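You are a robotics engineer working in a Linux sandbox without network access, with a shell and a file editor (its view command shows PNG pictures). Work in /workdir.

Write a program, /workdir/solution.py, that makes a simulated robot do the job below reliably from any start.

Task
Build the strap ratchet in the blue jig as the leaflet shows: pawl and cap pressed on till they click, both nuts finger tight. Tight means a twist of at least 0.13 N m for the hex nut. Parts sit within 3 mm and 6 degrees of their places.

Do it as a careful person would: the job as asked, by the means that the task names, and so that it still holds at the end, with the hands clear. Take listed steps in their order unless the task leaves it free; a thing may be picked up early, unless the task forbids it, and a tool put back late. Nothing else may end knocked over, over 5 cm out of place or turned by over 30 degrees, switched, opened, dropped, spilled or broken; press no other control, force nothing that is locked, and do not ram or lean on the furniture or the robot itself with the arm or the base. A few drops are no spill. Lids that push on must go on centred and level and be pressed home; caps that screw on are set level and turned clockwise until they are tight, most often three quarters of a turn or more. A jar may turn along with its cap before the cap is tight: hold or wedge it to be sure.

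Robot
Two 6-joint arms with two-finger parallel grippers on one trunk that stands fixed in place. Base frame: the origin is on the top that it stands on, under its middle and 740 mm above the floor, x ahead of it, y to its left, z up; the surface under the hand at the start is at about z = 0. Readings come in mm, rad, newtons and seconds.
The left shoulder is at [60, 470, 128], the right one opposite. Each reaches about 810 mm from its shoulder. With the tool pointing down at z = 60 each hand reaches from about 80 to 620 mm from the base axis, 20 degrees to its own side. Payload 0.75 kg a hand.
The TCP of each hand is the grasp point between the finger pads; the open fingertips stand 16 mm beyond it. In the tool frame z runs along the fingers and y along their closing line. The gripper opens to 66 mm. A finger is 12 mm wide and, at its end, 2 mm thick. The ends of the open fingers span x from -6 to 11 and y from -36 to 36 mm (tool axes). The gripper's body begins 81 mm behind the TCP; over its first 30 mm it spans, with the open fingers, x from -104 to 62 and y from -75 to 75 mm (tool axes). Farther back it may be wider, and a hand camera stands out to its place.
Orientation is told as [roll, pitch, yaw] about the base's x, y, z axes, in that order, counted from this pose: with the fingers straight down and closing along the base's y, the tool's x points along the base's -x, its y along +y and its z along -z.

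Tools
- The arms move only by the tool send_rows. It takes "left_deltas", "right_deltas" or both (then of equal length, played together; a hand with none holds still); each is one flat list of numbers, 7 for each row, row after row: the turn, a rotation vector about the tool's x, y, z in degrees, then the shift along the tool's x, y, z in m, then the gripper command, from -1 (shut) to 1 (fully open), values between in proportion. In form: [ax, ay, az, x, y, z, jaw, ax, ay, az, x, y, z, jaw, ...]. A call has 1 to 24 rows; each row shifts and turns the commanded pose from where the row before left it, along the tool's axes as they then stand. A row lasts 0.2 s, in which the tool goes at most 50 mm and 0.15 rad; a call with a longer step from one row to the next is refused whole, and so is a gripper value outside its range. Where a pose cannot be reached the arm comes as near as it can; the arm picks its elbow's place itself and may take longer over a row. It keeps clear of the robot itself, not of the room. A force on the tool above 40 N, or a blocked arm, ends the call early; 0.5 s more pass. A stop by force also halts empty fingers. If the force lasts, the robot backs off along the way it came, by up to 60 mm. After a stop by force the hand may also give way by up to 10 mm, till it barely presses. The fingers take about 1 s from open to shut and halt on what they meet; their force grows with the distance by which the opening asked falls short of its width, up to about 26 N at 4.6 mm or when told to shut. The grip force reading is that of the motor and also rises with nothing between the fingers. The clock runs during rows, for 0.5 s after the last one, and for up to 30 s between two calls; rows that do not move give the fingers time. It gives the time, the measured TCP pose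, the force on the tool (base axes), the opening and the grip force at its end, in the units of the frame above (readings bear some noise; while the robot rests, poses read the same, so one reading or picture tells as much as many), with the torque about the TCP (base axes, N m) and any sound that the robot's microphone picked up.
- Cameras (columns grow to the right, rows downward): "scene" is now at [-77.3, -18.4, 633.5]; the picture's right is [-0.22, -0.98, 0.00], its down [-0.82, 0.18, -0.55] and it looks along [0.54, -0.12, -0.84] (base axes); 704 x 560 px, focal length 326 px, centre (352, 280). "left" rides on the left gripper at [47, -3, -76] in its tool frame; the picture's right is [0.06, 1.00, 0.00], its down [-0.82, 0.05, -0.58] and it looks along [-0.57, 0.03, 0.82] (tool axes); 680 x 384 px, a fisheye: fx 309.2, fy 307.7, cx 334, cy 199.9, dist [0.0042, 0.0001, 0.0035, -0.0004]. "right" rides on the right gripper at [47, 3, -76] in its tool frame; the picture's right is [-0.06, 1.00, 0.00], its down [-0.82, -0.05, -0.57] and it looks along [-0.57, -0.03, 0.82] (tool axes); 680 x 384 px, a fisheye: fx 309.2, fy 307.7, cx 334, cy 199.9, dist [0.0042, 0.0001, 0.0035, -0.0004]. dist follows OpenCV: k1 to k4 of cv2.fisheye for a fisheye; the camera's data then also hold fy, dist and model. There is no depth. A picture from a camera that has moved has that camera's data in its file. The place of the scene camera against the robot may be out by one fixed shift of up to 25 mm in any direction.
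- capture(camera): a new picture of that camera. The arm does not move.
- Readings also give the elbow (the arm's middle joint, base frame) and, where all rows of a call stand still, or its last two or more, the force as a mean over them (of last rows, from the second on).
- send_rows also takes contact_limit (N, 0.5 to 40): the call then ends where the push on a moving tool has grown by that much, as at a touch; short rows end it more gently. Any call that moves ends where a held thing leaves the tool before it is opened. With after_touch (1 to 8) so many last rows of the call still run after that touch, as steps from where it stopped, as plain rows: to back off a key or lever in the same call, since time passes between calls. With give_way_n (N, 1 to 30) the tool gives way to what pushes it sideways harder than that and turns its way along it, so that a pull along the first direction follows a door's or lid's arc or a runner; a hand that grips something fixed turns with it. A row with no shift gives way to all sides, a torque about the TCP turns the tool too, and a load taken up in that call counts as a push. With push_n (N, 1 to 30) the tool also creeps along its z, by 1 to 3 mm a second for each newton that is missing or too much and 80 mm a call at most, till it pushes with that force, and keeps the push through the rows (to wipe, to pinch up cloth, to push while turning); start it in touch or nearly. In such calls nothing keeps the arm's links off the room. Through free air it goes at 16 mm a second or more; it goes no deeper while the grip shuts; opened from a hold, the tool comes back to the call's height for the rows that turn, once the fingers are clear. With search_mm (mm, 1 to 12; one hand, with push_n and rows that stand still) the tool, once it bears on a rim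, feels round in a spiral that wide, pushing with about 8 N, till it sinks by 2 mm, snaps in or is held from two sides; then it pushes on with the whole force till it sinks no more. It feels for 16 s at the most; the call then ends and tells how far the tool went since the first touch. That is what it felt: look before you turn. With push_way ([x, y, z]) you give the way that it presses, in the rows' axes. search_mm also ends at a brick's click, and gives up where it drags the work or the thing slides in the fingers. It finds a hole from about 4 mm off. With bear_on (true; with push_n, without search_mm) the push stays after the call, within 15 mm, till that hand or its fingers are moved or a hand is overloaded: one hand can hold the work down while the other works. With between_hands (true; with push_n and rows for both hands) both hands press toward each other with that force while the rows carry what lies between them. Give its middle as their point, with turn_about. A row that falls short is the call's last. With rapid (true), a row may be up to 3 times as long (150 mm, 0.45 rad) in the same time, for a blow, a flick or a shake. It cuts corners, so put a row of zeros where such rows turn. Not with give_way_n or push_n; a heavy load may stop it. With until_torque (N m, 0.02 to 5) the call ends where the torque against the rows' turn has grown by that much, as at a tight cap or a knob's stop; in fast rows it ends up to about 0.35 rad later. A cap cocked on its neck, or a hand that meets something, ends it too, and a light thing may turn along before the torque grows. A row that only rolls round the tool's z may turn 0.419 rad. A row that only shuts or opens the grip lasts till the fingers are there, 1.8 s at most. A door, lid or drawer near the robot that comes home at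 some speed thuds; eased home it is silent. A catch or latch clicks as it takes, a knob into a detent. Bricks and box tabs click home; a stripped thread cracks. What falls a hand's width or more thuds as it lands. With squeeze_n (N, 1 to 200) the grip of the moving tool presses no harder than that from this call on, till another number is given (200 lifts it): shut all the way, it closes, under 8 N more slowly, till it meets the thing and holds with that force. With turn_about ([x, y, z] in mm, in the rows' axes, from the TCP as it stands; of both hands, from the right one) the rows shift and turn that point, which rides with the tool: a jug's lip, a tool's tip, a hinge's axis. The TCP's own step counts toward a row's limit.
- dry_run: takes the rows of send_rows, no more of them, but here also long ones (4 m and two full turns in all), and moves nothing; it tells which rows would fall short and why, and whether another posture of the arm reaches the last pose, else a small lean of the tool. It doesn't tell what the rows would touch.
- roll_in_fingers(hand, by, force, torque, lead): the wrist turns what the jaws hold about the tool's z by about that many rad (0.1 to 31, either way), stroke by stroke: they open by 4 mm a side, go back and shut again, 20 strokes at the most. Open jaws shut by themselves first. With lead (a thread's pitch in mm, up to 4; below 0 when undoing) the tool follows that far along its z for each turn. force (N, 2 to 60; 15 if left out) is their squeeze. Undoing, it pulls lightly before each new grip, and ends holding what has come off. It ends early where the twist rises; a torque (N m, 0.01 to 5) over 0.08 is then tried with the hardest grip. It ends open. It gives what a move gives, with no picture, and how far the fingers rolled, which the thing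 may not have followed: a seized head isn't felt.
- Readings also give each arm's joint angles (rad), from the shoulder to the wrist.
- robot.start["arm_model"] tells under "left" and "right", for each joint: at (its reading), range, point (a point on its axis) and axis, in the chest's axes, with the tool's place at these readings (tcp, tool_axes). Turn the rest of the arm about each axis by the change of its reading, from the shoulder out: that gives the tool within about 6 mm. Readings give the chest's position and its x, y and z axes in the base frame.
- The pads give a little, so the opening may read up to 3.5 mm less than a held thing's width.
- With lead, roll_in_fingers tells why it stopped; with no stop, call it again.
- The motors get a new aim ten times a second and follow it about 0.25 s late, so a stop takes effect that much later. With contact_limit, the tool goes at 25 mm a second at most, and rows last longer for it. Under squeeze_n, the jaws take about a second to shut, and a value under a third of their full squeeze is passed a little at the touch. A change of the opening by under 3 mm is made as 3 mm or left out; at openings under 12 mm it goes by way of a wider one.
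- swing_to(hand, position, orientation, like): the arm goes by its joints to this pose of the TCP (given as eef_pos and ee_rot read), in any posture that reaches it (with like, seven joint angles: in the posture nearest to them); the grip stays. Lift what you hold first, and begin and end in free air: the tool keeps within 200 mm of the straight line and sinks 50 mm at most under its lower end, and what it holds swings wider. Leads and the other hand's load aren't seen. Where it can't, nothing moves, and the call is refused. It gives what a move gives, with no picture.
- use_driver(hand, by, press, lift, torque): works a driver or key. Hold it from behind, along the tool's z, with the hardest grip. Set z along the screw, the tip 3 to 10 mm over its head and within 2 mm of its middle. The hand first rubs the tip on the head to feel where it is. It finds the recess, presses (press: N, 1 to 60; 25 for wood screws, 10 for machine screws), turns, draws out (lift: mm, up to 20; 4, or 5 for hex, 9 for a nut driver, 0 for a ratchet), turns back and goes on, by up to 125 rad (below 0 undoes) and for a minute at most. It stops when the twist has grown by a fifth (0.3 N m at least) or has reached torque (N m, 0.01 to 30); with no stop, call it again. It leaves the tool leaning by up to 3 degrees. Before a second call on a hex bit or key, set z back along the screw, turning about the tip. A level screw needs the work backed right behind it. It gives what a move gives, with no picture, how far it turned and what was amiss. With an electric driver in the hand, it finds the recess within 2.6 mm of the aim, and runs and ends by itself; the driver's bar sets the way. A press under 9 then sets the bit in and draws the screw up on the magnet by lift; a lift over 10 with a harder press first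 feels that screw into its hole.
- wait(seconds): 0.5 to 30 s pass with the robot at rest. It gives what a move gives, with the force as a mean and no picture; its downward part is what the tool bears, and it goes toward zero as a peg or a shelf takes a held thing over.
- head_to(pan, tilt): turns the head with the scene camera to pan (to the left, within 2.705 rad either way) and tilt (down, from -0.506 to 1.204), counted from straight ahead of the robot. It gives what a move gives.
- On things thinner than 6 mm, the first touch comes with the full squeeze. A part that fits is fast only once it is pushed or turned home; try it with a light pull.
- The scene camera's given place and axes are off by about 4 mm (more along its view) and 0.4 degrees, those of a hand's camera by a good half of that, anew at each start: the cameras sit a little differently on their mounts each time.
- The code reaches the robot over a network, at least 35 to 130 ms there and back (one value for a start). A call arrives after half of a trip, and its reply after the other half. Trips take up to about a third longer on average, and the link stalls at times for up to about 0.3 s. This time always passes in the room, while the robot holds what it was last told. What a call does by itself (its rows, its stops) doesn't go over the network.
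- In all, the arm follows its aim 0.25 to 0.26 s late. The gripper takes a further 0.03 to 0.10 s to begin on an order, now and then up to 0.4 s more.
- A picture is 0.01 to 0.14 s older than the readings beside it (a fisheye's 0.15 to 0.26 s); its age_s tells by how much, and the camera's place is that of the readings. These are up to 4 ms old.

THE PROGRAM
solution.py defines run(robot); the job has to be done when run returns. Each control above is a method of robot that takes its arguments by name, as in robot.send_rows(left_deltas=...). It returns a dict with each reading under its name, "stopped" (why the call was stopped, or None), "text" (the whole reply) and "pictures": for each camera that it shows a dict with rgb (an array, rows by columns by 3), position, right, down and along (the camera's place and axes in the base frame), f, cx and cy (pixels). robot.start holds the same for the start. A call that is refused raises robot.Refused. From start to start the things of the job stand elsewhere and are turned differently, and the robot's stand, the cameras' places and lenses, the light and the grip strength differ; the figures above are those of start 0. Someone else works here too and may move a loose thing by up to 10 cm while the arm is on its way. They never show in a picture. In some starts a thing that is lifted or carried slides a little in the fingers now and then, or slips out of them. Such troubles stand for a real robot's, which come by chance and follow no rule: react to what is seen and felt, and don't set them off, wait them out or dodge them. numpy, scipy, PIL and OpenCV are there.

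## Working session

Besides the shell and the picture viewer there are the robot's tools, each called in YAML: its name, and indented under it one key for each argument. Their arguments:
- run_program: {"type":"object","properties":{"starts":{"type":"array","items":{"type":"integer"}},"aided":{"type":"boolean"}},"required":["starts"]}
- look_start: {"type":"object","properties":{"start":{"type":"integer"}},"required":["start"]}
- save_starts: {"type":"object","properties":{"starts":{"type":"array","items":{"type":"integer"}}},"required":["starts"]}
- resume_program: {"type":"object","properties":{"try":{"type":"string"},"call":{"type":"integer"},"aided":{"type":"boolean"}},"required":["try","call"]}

Start 0 reads:
clock: 0.0
left_eef_pos: [333.9, 118.0, 225.4]
left_ee_rot: [0.009, 0.009, -0.002]
left_force: [1.1, -0.2, 0.5]
left_wrist_torque: [-0.01, -0.02, -0.02]
left_width: 66.0
left_gripper_force: 0.0
left_joint angles: [0.909, 0.316, 0.0, 1.152, 0.002, 1.686, 0.906]
left_elbow: [152.2, 352.0, 395.0]
right_eef_pos: [364.0, -205.7, 226.3]
right_ee_rot: [-0.003, 0.009, 0.002]
right_force: [0.3, -0.3, 1.1]
right_wrist_torque: [0.0, 0.02, 0.0]
right_width: 66.0
right_gripper_force: 0.0
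right_joint angles: [0.714, 0.155, 0.0, 1.379, 0.003, 1.618, 0.71]
right_elbow: [139.0, -400.9, 414.9]
chest position: [0.1, 0.0, 128.2]
chest axes: [[1.0, -0.0004, 0.0], [0.0004, 1.0, 0.0], [0.0, 0.0, 1.0]]
head pan, tilt: [-0.218, 0.99]
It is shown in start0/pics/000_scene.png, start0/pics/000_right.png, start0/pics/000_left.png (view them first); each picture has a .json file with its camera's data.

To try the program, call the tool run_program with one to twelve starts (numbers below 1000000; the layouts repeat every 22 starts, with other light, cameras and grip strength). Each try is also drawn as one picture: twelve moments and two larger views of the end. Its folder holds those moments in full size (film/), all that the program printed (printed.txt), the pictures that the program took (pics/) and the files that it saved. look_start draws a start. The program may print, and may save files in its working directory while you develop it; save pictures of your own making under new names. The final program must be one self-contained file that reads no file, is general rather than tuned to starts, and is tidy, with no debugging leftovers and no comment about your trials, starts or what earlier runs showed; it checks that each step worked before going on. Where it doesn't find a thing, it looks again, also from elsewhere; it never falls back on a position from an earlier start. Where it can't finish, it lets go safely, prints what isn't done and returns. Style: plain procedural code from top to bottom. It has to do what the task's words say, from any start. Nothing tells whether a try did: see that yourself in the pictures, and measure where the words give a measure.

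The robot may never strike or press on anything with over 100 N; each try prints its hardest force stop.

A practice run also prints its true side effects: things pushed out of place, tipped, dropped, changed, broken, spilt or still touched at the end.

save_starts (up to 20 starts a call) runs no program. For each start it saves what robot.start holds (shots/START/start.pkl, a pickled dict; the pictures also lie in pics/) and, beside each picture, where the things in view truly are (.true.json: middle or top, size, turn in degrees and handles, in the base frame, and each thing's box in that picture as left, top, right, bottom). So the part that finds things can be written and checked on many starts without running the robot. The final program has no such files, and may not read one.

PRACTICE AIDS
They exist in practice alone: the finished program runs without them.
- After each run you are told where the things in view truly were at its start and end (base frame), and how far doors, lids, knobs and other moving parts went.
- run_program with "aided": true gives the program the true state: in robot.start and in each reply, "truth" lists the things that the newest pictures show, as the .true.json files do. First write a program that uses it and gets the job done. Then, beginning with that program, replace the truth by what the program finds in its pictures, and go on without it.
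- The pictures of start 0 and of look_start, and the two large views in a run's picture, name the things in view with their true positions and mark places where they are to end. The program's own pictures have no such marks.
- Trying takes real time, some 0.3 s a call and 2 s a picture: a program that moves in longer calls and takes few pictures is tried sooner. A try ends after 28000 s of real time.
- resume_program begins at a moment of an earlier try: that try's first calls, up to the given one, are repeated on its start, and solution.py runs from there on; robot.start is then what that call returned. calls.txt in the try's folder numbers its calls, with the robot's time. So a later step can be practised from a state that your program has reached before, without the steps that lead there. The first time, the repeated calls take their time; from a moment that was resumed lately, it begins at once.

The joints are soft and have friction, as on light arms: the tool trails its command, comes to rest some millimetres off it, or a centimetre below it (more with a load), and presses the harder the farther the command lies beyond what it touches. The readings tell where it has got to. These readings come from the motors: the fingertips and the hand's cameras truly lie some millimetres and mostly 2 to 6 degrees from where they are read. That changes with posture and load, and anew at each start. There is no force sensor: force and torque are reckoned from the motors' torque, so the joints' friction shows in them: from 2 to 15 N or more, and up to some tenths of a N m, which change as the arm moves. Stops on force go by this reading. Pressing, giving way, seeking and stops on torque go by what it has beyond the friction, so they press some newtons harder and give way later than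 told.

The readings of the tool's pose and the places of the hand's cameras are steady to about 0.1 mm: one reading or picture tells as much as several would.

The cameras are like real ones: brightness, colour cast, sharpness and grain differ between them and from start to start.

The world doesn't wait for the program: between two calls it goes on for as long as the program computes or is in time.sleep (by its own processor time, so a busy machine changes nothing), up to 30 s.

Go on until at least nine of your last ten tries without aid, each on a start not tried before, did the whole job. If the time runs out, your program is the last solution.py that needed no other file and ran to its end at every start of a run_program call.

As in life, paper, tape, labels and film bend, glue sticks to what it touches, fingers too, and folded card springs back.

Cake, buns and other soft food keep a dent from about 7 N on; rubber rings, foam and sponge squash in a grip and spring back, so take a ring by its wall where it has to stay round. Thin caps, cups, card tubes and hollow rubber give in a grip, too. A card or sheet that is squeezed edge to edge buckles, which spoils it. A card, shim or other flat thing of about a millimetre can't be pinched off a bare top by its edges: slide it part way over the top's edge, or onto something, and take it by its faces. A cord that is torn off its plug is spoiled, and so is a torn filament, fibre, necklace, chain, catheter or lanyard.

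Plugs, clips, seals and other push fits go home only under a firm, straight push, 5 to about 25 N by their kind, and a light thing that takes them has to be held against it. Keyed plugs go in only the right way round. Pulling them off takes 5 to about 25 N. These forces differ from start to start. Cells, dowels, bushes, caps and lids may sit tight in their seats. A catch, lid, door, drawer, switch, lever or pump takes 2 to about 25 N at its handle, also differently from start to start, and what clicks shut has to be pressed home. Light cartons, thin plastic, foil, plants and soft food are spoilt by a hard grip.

```bash
cd /workdir; ls -laR . | head -60; cat start0/pics/*.json; nproc; free -g; python3 -c "import cv2, scipy, numpy; print(cv2.__version__, scipy.__version__, numpy.__version__)"
```

```text
.:
total 16
drwxr-xr-x  4 agent agent 4096 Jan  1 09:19 .
drwxr-xr-x 22 root  root  4096 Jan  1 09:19 ..
drwxr-xr-x  2 agent agent 4096 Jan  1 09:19 pics
drwxr-xr-x  3 agent agent 4096 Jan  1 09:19 start0

./pics:
total 8
drwxr-xr-x 2 agent agent 4096 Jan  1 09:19 .
drwxr-xr-x 4 agent agent 4096 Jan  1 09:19 ..

./start0:
total 12
drwxr-xr-x 3 agent agent 4096 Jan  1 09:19 .
drwxr-xr-x 4 agent agent 4096 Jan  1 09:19 ..
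drwxr-xr-x 2 agent agent 4096 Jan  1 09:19 pics

./start0/pics:
total 1344
drwxr-xr-x 2 agent agent   4096 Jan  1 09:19 .
drwxr-xr-x 3 agent agent   4096 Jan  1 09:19 ..
-rw-r--r-- 1 agent agent    270 Jan  1  1970 000_left.json
-rw-r--r-- 1 agent agent 359335 Jan  1  1970 000_left.png
-rw-r--r-- 1 agent agent    273 Jan  1  1970 000_right.json
-rw-r--r-- 1 agent agent 382025 Jan  1  1970 000_right.png
-rw-r--r-- 1 agent agent    194 Jan  1  1970 000_scene.json
-rw-r--r-- 1 agent agent 607460 Jan  1  1970 000_scene.png
{"position": [286.7, 114.5, 302.9], "right": [-0.0582, 0.9983, 0.0088], "down": [0.8213, 0.0429, 0.5688], "along": [0.5674, 0.0404, -0.8225], "f": 309.2, "cx": 334.0, "cy": 199.9, "fy": 307.7, "dist": [0.0042, 0.0001, 0.0035, -0.0004], "model": "fisheye", "age_s": 0.16}{"position": [319.3, -202.9, 302.8], "right": [0.058, 0.9983, -0.0045], "down": [0.8219, -0.0453, 0.5677], "along": [0.5666, -0.0366, -0.8231], "f": 309.2, "cx": 334.0, "cy": 199.9, "fy": 307.7, "dist": [0.0042, 0.0001, 0.0035, -0.0004], "model": "fisheye", "age_s": 0.191}{"position": [-77.3, -18.4, 633.5], "right": [-0.2176, -0.976, 0.0], "down": [-0.8161, 0.182, -0.5484], "along": [0.5353, -0.1194, -0.8362], "f": 325.6, "cx": 352.0, "cy": 280.0, "age_s": 0.116}2
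               total        used        free      shared  buff/cache   available
Mem:               3           0           3           0           0           3
Swap:              0           0           0
4.12.0 1.16.1 2.3.5
```

View /workdir/start0/pics/000_scene.png

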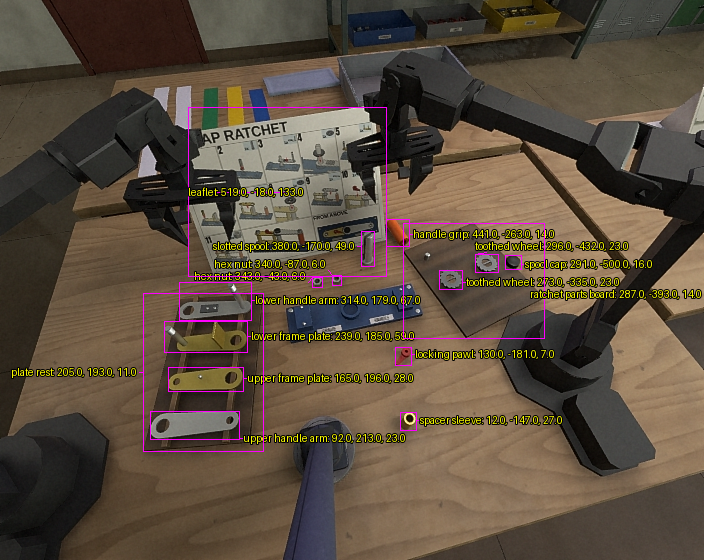

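View /workdir/start0/pics/000_right.png

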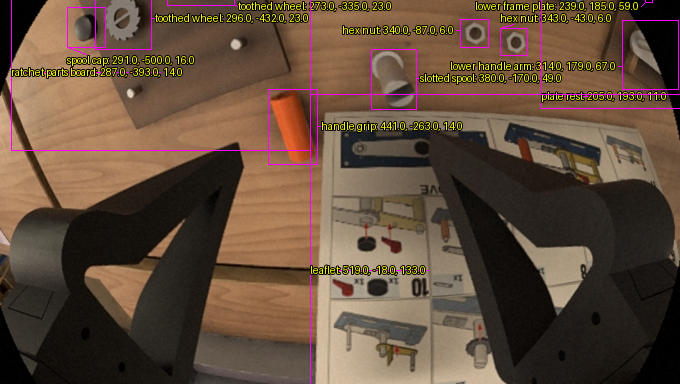

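View /workdir/start0/pics/000_left.png

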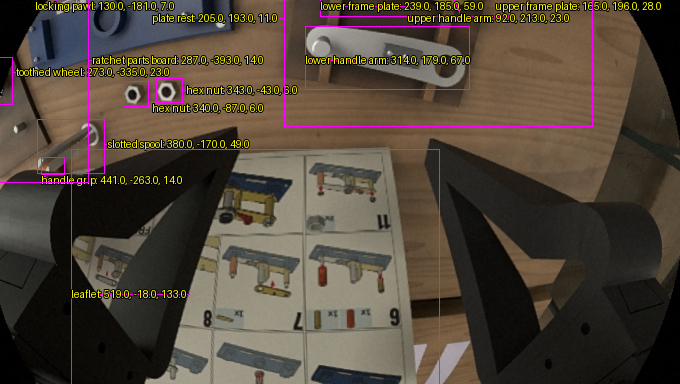

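save_starts:
  starts: [0,1,2,3,4,5,6,7,8,9,10,11,12,13,14,15,16,17,18,19]

```text
shots/0: start.pkl, pics/000_scene.true.json, pics/000_right.true.json, pics/000_left.true.json
shots/1: start.pkl, pics/000_scene.true.json, pics/000_right.true.json, pics/000_left.true.json
shots/2: start.pkl, pics/000_scene.true.json, pics/000_right.true.json, pics/000_left.true.json
shots/3: start.pkl, pics/000_scene.true.json, pics/000_right.true.json, pics/000_left.true.json
shots/4: start.pkl, pics/000_scene.true.json, pics/000_right.true.json, pics/000_left.true.json
shots/5: start.pkl, pics/000_scene.true.json, pics/000_right.true.json, pics/000_left.true.json
shots/6: start.pkl, pics/000_scene.true.json, pics/000_right.true.json, pics/000_left.true.json
shots/7: start.pkl, pics/000_scene.true.json, pics/000_right.true.json, pics/000_left.true.json
shots/8: start.pkl, pics/000_scene.true.json, pics/000_right.true.json, pics/000_left.true.json
shots/9: start.pkl, pics/000_scene.true.json, pics/000_right.true.json, pics/000_left.true.json
shots/10: start.pkl, pics/000_scene.true.json, pics/000_right.true.json, pics/000_left.true.json
shots/11: start.pkl, pics/000_scene.true.json, pics/000_right.true.json, pics/000_left.true.json
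shots/12: start.pkl, pics/000_scene.true.json, pics/000_right.true.json, pics/000_left.true.json
shots/13: start.pkl, pics/000_scene.true.json, pics/000_right.true.json, pics/000_left.true.json
shots/14: start.pkl, pics/000_scene.true.json, pics/000_right.true.json, pics/000_left.true.json
shots/15: start.pkl, pics/000_scene.true.json, pics/000_right.true.json, pics/000_left.true.json
shots/16: start.pkl, pics/000_scene.true.json, pics/000_right.true.json, pics/000_left.true.json
shots/17: start.pkl, pics/000_scene.true.json, pics/000_right.true.json, pics/000_left.true.json
shots/18: start.pkl, pics/000_scene.true.json, pics/000_right.true.json, pics/000_left.true.json
shots/19: start.pkl, pics/000_scene.true.json, pics/000_right.true.json, pics/000_left.true.json
```

```bash
cd /workdir; ls -R shots/0; cat shots/0/pics/*scene*.true.json; python3 -c "
import pickle
d=pickle.load(open('shots/0/start.pkl','rb'))
for k,v in d.items():
    if k=='pictures': print(k,{c:list(p.keys()) for c,p in v.items()})
    else: print(k,repr(v))
"
```

```text
shots/0:
pics
start.pkl

shots/0/pics:
000_left.json
000_left.png
000_left.true.json
000_right.json
000_right.png
000_right.true.json
000_scene.json
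000_scene.png
000_scene.true.json
{"time_s": 0.0, "things": [{"name": "slotted spool", "centre": [380.0, -170.0, 49.0], "size": [30.0, 30.0, 98.0], "yaw": -60.0, "tilt": 0, "foot_top_z": [0.0, 98.0], "box": [361, 231, 374, 266]}, {"name": "lower handle arm", "centre": [314.0, 179.0, 67.0], "size": [150.0, 40.0, 93.0], "yaw": -99.0, "tilt": 0, "foot_top_z": [21.0, 114.0], "box": [179, 282, 251, 320]}, {"name": "toothed wheel", "centre": [273.0, -335.0, 23.0], "size": [49.0, 49.0, 4.0], "yaw": -77.0, "tilt": 0, "foot_top_z": [21.0, 25.0], "box": [439, 270, 462, 289]}, {"name": "lower frame plate", "centre": [239.0, 185.0, 59.0], "size": [136.0, 42.0, 76.0], "yaw": -99.0, "tilt": 0, "foot_top_z": [21.0, 97.0], "box": [164, 321, 247, 352]}, {"name": "spacer sleeve", "centre": [12.0, -147.0, 27.0], "size": [19.0, 19.0, 54.0], "yaw": -35.0, "tilt": 0, "foot_top_z": [0.0, 54.0], "box": [400, 412, 416, 430]}, {"name": "handle grip", "centre": [441.0, -263.0, 14.0], "size": [28.0, 28.0, 70.0], "yaw": 101.0, "tilt": 90, "foot_top_z": [-4.0, 31.0], "box": [386, 219, 409, 246]}, {"name": "upper frame plate", "centre": [165.0, 196.0, 28.0], "size": [136.0, 42.0, 14.0], "yaw": -99.0, "tilt": 0, "foot_top_z": [21.0, 35.0], "box": [168, 367, 243, 391]}, {"name": "toothed wheel", "centre": [296.0, -432.0, 23.0], "size": [49.0, 49.0, 4.0], "yaw": -77.0, "tilt": 0, "foot_top_z": [21.0, 25.0], "box": [475, 254, 498, 272]}, {"name": "upper handle arm", "centre": [92.0, 213.0, 23.0], "size": [150.0, 40.0, 4.0], "yaw": -99.0, "tilt": 0, "foot_top_z": [21.0, 25.0], "box": [150, 411, 239, 439]}, {"name": "locking pawl", "centre": [130.0, -181.0, 7.0], "size": [40.0, 22.0, 13.0], "yaw": 145.0, "tilt": 0, "foot_top_z": [0.0, 13.0], "box": [395, 347, 411, 365]}, {"name": "spool cap", "centre": [291.0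, -500.0, 16.0], "size": [31.0, 31.0, 13.0], "yaw": 32.0, "tilt": 0, "foot_top_z": [9.0, 22.0], "box": [505, 255, 521, 269]}, {"name": "hex nut", "centre": [343.0, -43.0, 6.0], "size": [19.0, 22.0, 12.0], "yaw": 50.0, "tilt": 0, "foot_top_z": [0.0, 12.0], "box": [312, 277, 322, 287]}, {"name": "hex nut", "centre": [340.0, -87.0, 6.0], "size": [19.0, 22.0, 12.0], "yaw": -139.0, "tilt": 0, "foot_top_z": [0.0, 12.0], "box": [332, 275, 341, 285]}, {"name": "plate rest", "centre": [205.0, 193.0, 11.0], "size": [180.0, 300.0, 21.0], "yaw": -99.0, "tilt": 0, "foot_top_z": [0.0, 21.0], "box": [143, 293, 263, 451]}, {"name": "leaflet", "centre": [519.0, -18.0, 133.0], "size": [420.0, 193.0, 265.0], "yaw": -88.0, "tilt": 0, "foot_top_z": [0.0, 265.0], "box": [188, 107, 386, 276]}, {"name": "ratchet parts board", "centre": [287.0, -393.0, 14.0], "size": [210.0, 250.0, 27.0], "yaw": -77.0, "tilt": 0, "foot_top_z": [0.0, 27.0], "box": [403, 223, 544, 338]}]}stopped None
text 'clock: 0.0\nleft_eef_pos: [333.9, 118.0, 225.4]\nleft_ee_rot: [0.009, 0.009, -0.002]\nleft_force: [1.1, -0.2, 0.5]\nleft_wrist_torque: [-0.01, -0.02, -0.02]\nleft_width: 66.0\nleft_gripper_force: 0.0\nleft_joint angles: [0.909, 0.316, 0.0, 1.152, 0.002, 1.686, 0.906]\nleft_elbow: [152.2, 352.0, 395.0]\nright_eef_pos: [364.0, -205.7, 226.3]\nright_ee_rot: [-0.003, 0.009, 0.002]\nright_force: [0.3, -0.3, 1.1]\nright_wrist_torque: [0.0, 0.02, 0.0]\nright_width: 66.0\nright_gripper_force: 0.0\nright_joint angles: [0.714, 0.155, 0.0, 1.379, 0.003, 1.618, 0.71]\nright_elbow: [139.0, -400.9, 414.9]\nchest position: [0.1, 0.0, 128.2]\nchest axes: [[1.0, -0.0004, 0.0], [0.0004, 1.0, 0.0], [0.0, 0.0, 1.0]]\nhead pan, tilt: [-0.218, 0.99]'
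clock 0.0
left_eef_pos [333.9, 118.0, 225.4]
left_ee_rot [0.009, 0.009, -0.002]
left_force [1.1, -0.2, 0.5]
left_wrist_torque [-0.01, -0.02, -0.02]
left_width 66.0
left_gripper_force 0.0
left_joint angles [0.909, 0.316, 0.0, 1.152, 0.002, 1.686, 0.906]
left_elbow [152.2, 352.0, 395.0]
right_eef_pos [364.0, -205.7, 226.3]
right_ee_rot [-0.003, 0.009, 0.002]
right_force [0.3, -0.3, 1.1]
right_wrist_torque [0.0, 0.02, 0.0]
right_width 66.0
right_gripper_force 0.0
right_joint angles [0.714, 0.155, 0.0, 1.379, 0.003, 1.618, 0.71]
right_elbow [139.0, -400.9, 414.9]
chest position [0.1, 0.0, 128.2]
chest axes [[1.0, -0.0004, 0.0], [0.0004, 1.0, 0.0], [0.0, 0.0, 1.0]]
head pan, tilt [-0.218, 0.99]
pictures {'scene': ['position', 'right', 'down', 'along', 'f', 'cx', 'cy', 'age_s', 'rgb'], 'right': ['position', 'right', 'down', 'along', 'f', 'cx', 'cy', 'fy', 'dist', 'model', 'age_s', 'rgb'], 'left': ['position', 'right', 'down', 'along', 'f', 'cx', 'cy', 'fy', 'dist', 'model', 'age_s', 'rgb']}
arm_model {'left': {'at': [0.90844, 0.31608, 0.0, 1.15227, 0.00175, 1.68546, 0.9067], 'range': [[-3.05433, 3.05433], [-1.81514, 1.22173], [0.0, 0.0], [0.03491, 3.10669], [-3.05433, 3.05433], [-1.8326, 2.19911], [-3.05433, 3.05433]], 'point': [[60.0, 470.0, -48.0], [60.0, 470.0, 0.0], [60.0, 470.0, 0.0], [152.2, 351.8, 266.7], [274.5, 194.9, 287.1], [335.7, 116.5, 297.3], [334.7, 117.4, 192.6]], 'axis': [[0.0, 0.0, -1.0], [0.7886, 0.6149, 0.0], [0.0, 0.0, 0.0], [0.7886, 0.6149, 0.0], [-0.6117, 0.7844, -0.1022], [0.7887, 0.6148, -0.0018], [0.0089, -0.0086, 0.9999]], 'slides': [False, False, False, False, False, False, False], 'tcp': [334.0, 118.2, 97.6], 'tool_axes': [[-1.0, 0.0012, 0.0082], [0.0013, 1.0, 0.0086], [-0.0081, 0.0086, -0.9999]]}, 'right': {'at': [0.71384, 0.15499, 0.0, 1.37951,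 0.00384, 1.61705, 0.71122], 'range': [[-3.05433, 3.05433], [-1.81514, 1.22173], [0.0, 0.0], [0.03491, 3.10669], [-3.05433, 3.05433], [-1.8326, 2.19911], [-3.05433, 3.05433]], 'point': [[60.0, -470.0, -48.0], [60.0, -470.0, 0.0], [60.0, -470.0, 0.0], [139.5, -401.2, 287.2], [290.6, -270.3, 294.5], [366.1, -204.9, 298.1], [365.0, -205.3, 193.4]], 'axis': [[0.0, 0.0, 1.0], [-0.6547, 0.7559, 0.0], [0.0, 0.0, 0.0], [-0.6547, 0.7559, 0.0], [0.7554, 0.6543, 0.0363], [-0.6548, 0.7558, 0.0038], [-0.0101, -0.0037, -0.9999]], 'slides': [False, False, False, False, False, False, False], 'tcp': [364.2, -205.6, 98.4], 'tool_axes': [[-1.0, -0.0019, 0.0093], [-0.002, 1.0, -0.0036], [-0.0093, -0.0037, -1.0]]}}
```

```bash
cd /workdir; python3 -c "
from PIL import Image
ims=[Image.open(f'shots/{i}/pics/000_scene.png') for i in range(20)]
for k in range(5):
    W=Image.new('RGB',(1408,1120))
    for j in range(4): W.paste(ims[k*4+j],((j%2)*704,(j//2)*560))
    W.save(f'/tmp/m{k}.png')
"
python3 - <<'E'
import json,glob
for s in range(20):
    T=json.load(open(f'/workdir/shots/{s}/pics/000_scene.true.json'))['things']
    print(s,'; '.join(f"{t['name'].replace('lower','l').replace('upper','u').replace(' handle arm','HA').replace(' frame plate','FP')[:12]} {int(t['centre'][0])},{int(t['centre'][1])} y{int(t['yaw'])}"+(f" T{t['tilt']}" if t['tilt'] else '') for t in sorted(T,key=lambda t:t['name'])))
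E
```

```text
0 handle grip 441,-263 y101 T90; hex nut 343,-43 y50; hex nut 340,-87 y-139; leaflet 519,-18 y-88; locking pawl 130,-181 y145; lFP 239,185 y-99; lHA 314,179 y-99; plate rest 205,193 y-99; ratchet part 287,-393 y-77; slotted spoo 380,-170 y-60; spacer sleev 12,-147 y-35; spool cap 291,-500 y32; toothed whee 273,-335 y-77; toothed whee 296,-432 y-77; uFP 165,196 y-99; uHA 92,213 y-99
1 handle grip 403,-188 y158; hex nut 196,20 y-33; hex nut 174,109 y-67; locking pawl 189,-58 y169; lFP 356,383 y-84; lHA 430,396 y-84; plate rest 321,382 y-84; ratchet part 311,-231 y-86; slotted spoo 71,-81 y-75; spacer sleev 454,-74 y-115; spool cap 477,-151 y-82; toothed whee 306,-171 y-86; toothed whee 314,-271 y-86; uFP 281,375 y-84; uHA 206,372 y-84
2 handle grip 498,-108 y-63; hex nut 195,-24 y-135; hex nut 513,-270 y-78; leaflet 645,117 y-93; locking pawl 447,-86 y-97; lFP 392,327 y-98; lHA 467,323 y-98; plate rest 358,335 y-98; ratchet part 335,-235 y-89; slotted spoo 531,-182 y-80; spacer sleev 271,34 y-17; spool cap 383,-419 y-157; toothed whee 334,-175 y-89; toothed whee 335,-275 y-89; uFP 318,337 y-98; uHA 244,353 y-98
3 handle grip 136,-180 y-111; hex nut 486,100 y62; hex nut 295,-395 y9; leaflet 663,12 y-90; locking pawl 230,101 y165; lFP 351,345 y-104; lHA 425,333 y-104; plate rest 317,357 y-104; ratchet part 381,-160 y-79; slotted spoo 130,1 y-146; spacer sleev 411,1 y-45; spool cap 195,-39 y-63; toothed whee 370,-101 y-79; toothed whee 389,-199 y-79; uFP 278,363 y-104; uHA 206,387 y-104
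4 handle grip 167,-294 y88; hex nut 338,-499 y-34; hex nut 225,-11 y-80; leaflet 642,75 y-86; locking pawl 201,-129 y24; lFP 353,319 y-70; lHA 422,349 y-70; plate rest 319,310 y-70; ratchet part 366,-324 y-87; slotted spoo 197,-390 y-5; spacer sleev 274,-396 y8; spool cap 492,-112 y101; toothed whee 363,-265 y-87; toothed whee 368,-364 y-87; uFP 282,294 y-70; uHA 210,273 y-70
5 handle grip 484,-65 y-43; hex nut 243,46 y62; hex nut 609,-213 y-1; leaflet 652,38 y-92; locking pawl 100,-131 y-166; lFP 369,398 y-67; lHA 436,432 y-67; plate rest 336,387 y-67; ratchet part 358,-217 y-88; slotted spoo 167,63 y-83; spacer sleev 258,95 y-77; spool cap 454,1 y107; toothed whee 356,-157 y-88; toothed whee 360,-257 y-88; uFP 300,368 y-67; uHA 229,343 y-67
6 handle grip 446,-81 y-153; hex nut 485,-139 y-56; hex nut 518,-378 y-154; leaflet 633,-22 y-91; locking pawl 71,-59 y79; lFP 360,317 y-64; lHA 425,354 y-64; plate rest 327,305 y-64; ratchet part 340,-317 y-88; slotted spoo 456,52 y-102; spacer sleev 267,11 y-15; spool cap 587,-297 y40; toothed whee 338,-257 y-88; toothed whee 341,-357 y-88; uFP 292,285 y-64; uHA 222,257 y-64
7 handle grip 541,-184 y-110; hex nut 271,-32 y115; hex nut 146,-206 y70; leaflet 617,171 y-86; locking pawl 266,115 y-139; lFP 361,342 y-96; lHA 436,339 y-96; plate rest 326,349 y-96; ratchet part 350,-200 y-90; slotted spoo 379,-348 y-51; spacer sleev 292,-216 y14; spool cap 246,18 y1; toothed whee 350,-140 y-90; toothed whee 350,-240 y-90; uFP 286,350 y-96; uHA 212,364 y-96
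8 handle grip 445,-569 y14 T90; hex nut 472,-73 y-64; hex nut 247,-341 y-133 T41; leaflet 632,-63 y-87; locking pawl 42,-273 y-12; lFP 325,207 y-94; lHA 400,207 y-94; plate rest 290,213 y-94; ratchet part 385,-431 y-79; slotted spoo 249,-157 y-173; spacer sleev 220,-86 y-81; spool cap 458,-145 y40; toothed whee 374,-372 y-79; toothed whee 393,-470 y-79; uFP 250,213 y-94; uHA 176,224 y-94
9 handle grip 117,-341 y-94; hex nut 114,-172 y70; hex nut 179,74 y-93; leaflet 627,-16 y-86; locking pawl 231,-39 y-32; lFP 353,262 y-70; lHA 422,292 y-70; plate rest 319,253 y-70; ratchet part 350,-300 y-90; slotted spoo 539,-345 y-111; spacer sleev 453,-141 y-99; spool cap 226,-467 y-59; toothed whee 350,-240 y-90; toothed whee 350,-340 y-90; uFP 282,237 y-70; uHA 210,216 y-70
10 handle grip 367,-191 y2 T90; hex nut 430,-81 y160; hex nut 135,-136 y29; leaflet 591,-139 y-96; locking pawl 346,-517 y-118; lFP 289,258 y-76; lHA 361,281 y-76; plate rest 255,252 y-76; ratchet part 300,-350 y-90; slotted spoo 149,-45 y53; spacer sleev 122,-348 y5; spool cap 545,-395 y-24; toothed whee 300,-290 y-90; toothed whee 300,-390 y-90; uFP 217,240 y-76; uHA 142,228 y-76
11 handle grip 462,-45 y-13; hex nut 89,-131 y4; hex nut 369,-470 y159; leaflet 646,54 y-96; locking pawl 581,-282 y178; lFP 348,248 y-98; lHA 423,243 y-98; plate rest 313,256 y-98; ratchet part 350,-300 y-90; slotted spoo 96,-335 y-24; spacer sleev 474,-124 y-12; spool cap 232,-458 y-127; toothed whee 350,-240 y-90; toothed whee 350,-340 y-90; uFP 273,258 y-98; uHA 200,274 y-98
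12 handle grip 535,-407 y-33; hex nut 319,-446 y70; hex nut 464,-78 y-20; leaflet 659,93 y-89; locking pawl 502,-132 y-131; lFP 395,335 y-69; lHA 463,367 y-69; plate rest 361,326 y-69; ratchet part 334,-255 y-92; slotted spoo 212,-46 y50; spacer sleev 473,-15 y-24; spool cap 114,-114 y-165; toothed whee 336,-195 y-92; toothed whee 333,-295 y-92; uFP 325,309 y-69; uHA 253,287 y-69
13 handle grip 125,-200 y48; hex nut 554,-212 y48; hex nut 466,27 y-159; leaflet 627,72 y-89; locking pawl 244,4 y-50; lFP 389,313 y-85; lHA 464,324 y-85; plate rest 354,313 y-85; ratchet part 364,-219 y-83; slotted spoo 152,-15 y-168; spool cap 120,-345 y20; toothed whee 357,-159 y-83; toothed whee 369,-259 y-83; uFP 315,307 y-85; uHA 239,306 y-85
14 handle grip 531,-120 y-53; hex nut 206,80 y121; hex nut 280,-338 y-48; leaflet 666,199 y-90; locking pawl 236,-33 y-128; lFP 405,374 y-85; lHA 479,387 y-85; plate rest 370,374 y-85; ratchet part 350,-200 y-90; slotted spoo 135,-36 y-56; spacer sleev 222,158 y67; spool cap 606,-225 y-169; toothed whee 350,-140 y-90; toothed whee 350,-240 y-90; uFP 330,367 y-85; uHA 255,366 y-85
15 handle grip 93,-137 y-28; hex nut 271,-239 y129; hex nut 22,-174 y-160; leaflet 569,45 y-89; locking pawl 413,-254 y-13 T90; lFP 292,266 y-89; lHA 366,273 y-89; plate rest 256,269 y-89; ratchet part 302,-394 y-80; slotted spoo 60,-293 y-33; spacer sleev 396,-33 y-131; spool cap 131,-18 y161; toothed whee 292,-335 y-80; toothed whee 310,-433 y-80; uFP 217,265 y-89; uHA 141,269 y-89
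16 handle grip 145,-123 y-150; hex nut 192,-23 y27; hex nut 345,-215 y180; leaflet 599,-141 y-89; locking pawl 473,-397 y-109; lFP 225,259 y-68; lHA 292,292 y-68; plate rest 191,249 y-68; ratchet part 300,-350 y-90; slotted spoo 84,-282 y69; spacer sleev 212,-386 y51; spool cap 433,-158 y-106; toothed whee 300,-290 y-90; toothed whee 300,-390 y-90; uFP 155,232 y-68; uHA 83,209 y-68
17 handle grip 177,-396 y-3; hex nut 265,-264 y-56; hex nut 451,8 y116; leaflet 630,-64 y-90; locking pawl 563,-358 y120; lFP 331,306 y-81; lHA 404,322 y-81; plate rest 296,304 y-81; ratchet part 350,-300 y-90; slotted spoo 438,-43 y-127; spacer sleev 260,35 y105; spool cap 176,-323 y-126; toothed whee 350,-240 y-90; toothed whee 350,-340 y-90; uFP 257,295 y-81; uHA 182,289 y-81
18 handle grip 580,-516 y-19; hex nut 502,-156 y132; hex nut 207,-144 y91; leaflet 656,-145 y-93; locking pawl 472,-219 y94; lFP 278,186 y-116; lHA 348,158 y-116; plate rest 248,204 y-116; ratchet part 333,-410 y-89; slotted spoo 248,-25 y72; spacer sleev 423,-418 y48; spool cap 222,-234 y-51; toothed whee 332,-350 y-89; toothed whee 333,-450 y-89; uFP 211,219 y-116; uHA 146,257 y-116
19 handle grip 296,-192 y130; hex nut 421,-310 y171; hex nut 66,-75 y-174; leaflet 657,95 y-87; locking pawl 498,81 y-16; lFP 387,381 y-109; lHA 460,362 y-109; plate rest 355,395 y-109; ratchet part 359,-164 y-91; slotted spoo 258,-252 y35; spacer sleev 251,29 y-60; spool cap 196,44 y49; toothed whee 360,-104 y-91; toothed whee 358,-204 y-91; uFP 316,405 y-109; uHA 247,434 y-109
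```

View /tmp/m0.png

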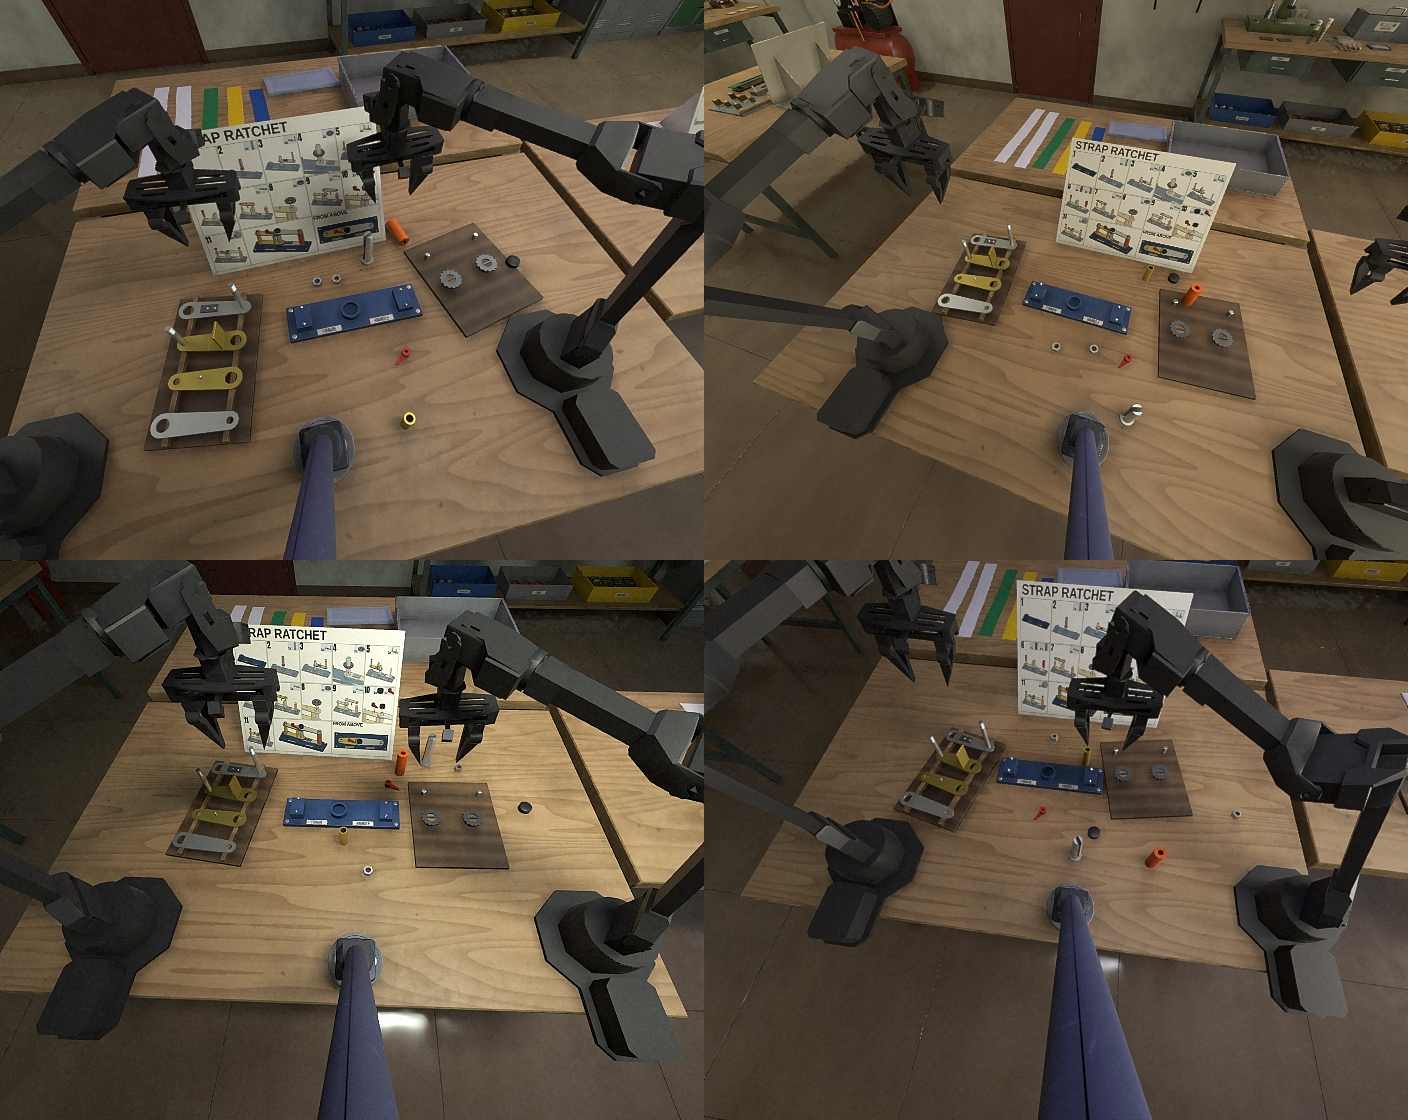

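View /tmp/m2.png

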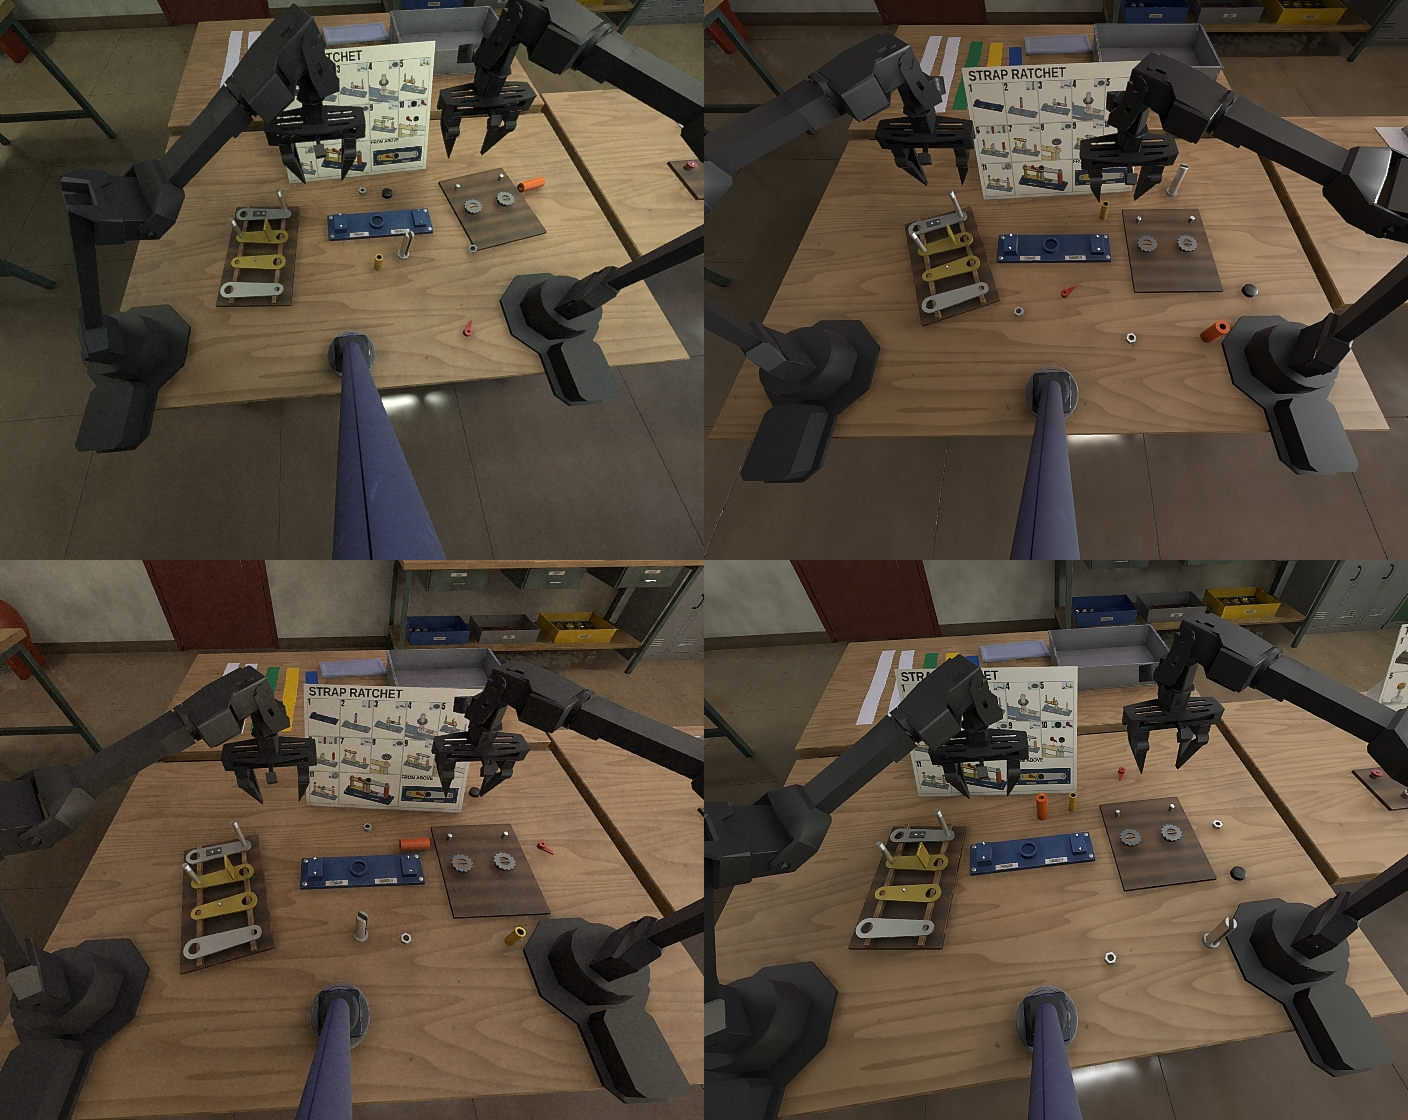

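look_start:
  start: 20

```text
clock: 0.0
left_eef_pos: [312.2, 167.5, 276.3]
left_ee_rot: [0.009, 0.007, -0.002]
left_force: [0.2, -0.3, 0.7]
left_wrist_torque: [0.01, -0.02, -0.03]
left_width: 66.0
left_gripper_force: 0.0
left_joint angles: [0.876, 0.145, 0.0, 1.225, 0.002, 1.782, 0.874]
left_elbow: [125.9, 392.1, 416.0]
right_eef_pos: [335.5, -113.1, 225.6]
right_ee_rot: [-0.01, 0.009, 0.0]
right_force: [-0.1, 0.0, 0.4]
right_wrist_torque: [0.03, -0.05, -0.02]
right_width: 66.0
right_gripper_force: 0.0
right_joint angles: [0.913, 0.337, 0.0, 1.121, 0.002, 1.696, 0.913]
right_elbow: [155.0, -347.0, 391.0]
chest position: [-0.0, 0.1, 128.0]
chest axes: [[1.0, -0.0004, 0.0], [0.0004, 1.0, 0.0], [0.0, 0.0, 1.0]]
head pan, tilt: [-0.007, 1.042]
pictures: runs/002_start20/pics/000_scene.png, runs/002_start20/pics/000_right.png, runs/002_start20/pics/000_left.png
```

save_starts:
  starts: [20,21,22,23,24,25,26,27,28,29,30,31,32,33,34,35,36,37,38,39]

```text
shots/20: start.pkl, pics/000_scene.true.json, pics/000_right.true.json, pics/000_left.true.json
shots/21: start.pkl, pics/000_scene.true.json, pics/000_right.true.json, pics/000_left.true.json
shots/22: start.pkl, pics/000_scene.true.json, pics/000_right.true.json, pics/000_left.true.json
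shots/23: start.pkl, pics/000_scene.true.json, pics/000_right.true.json, pics/000_left.true.json
shots/24: start.pkl, pics/000_scene.true.json, pics/000_right.true.json, pics/000_left.true.json
shots/25: start.pkl, pics/000_scene.true.json, pics/000_right.true.json, pics/000_left.true.json
shots/26: start.pkl, pics/000_scene.true.json, pics/000_right.true.json, pics/000_left.true.json
shots/27: start.pkl, pics/000_scene.true.json, pics/000_right.true.json, pics/000_left.true.json
shots/28: start.pkl, pics/000_scene.true.json, pics/000_right.true.json, pics/000_left.true.json
shots/29: start.pkl, pics/000_scene.true.json, pics/000_right.true.json, pics/000_left.true.json
shots/30: start.pkl, pics/000_scene.true.json, pics/000_right.true.json, pics/000_left.true.json
shots/31: start.pkl, pics/000_scene.true.json, pics/000_right.true.json, pics/000_left.true.json
shots/32: start.pkl, pics/000_scene.true.json, pics/000_right.true.json, pics/000_left.true.json
shots/33: start.pkl, pics/000_scene.true.json, pics/000_right.true.json, pics/000_left.true.json
shots/34: start.pkl, pics/000_scene.true.json, pics/000_right.true.json, pics/000_left.true.json
shots/35: start.pkl, pics/000_scene.true.json, pics/000_right.true.json, pics/000_left.true.json
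shots/36: start.pkl, pics/000_scene.true.json, pics/000_right.true.json, pics/000_left.true.json
shots/37: start.pkl, pics/000_scene.true.json, pics/000_right.true.json, pics/000_left.true.json
shots/38: start.pkl, pics/000_scene.true.json, pics/000_right.true.json, pics/000_left.true.json
shots/39: start.pkl, pics/000_scene.true.json, pics/000_right.true.json, pics/000_left.true.json
```

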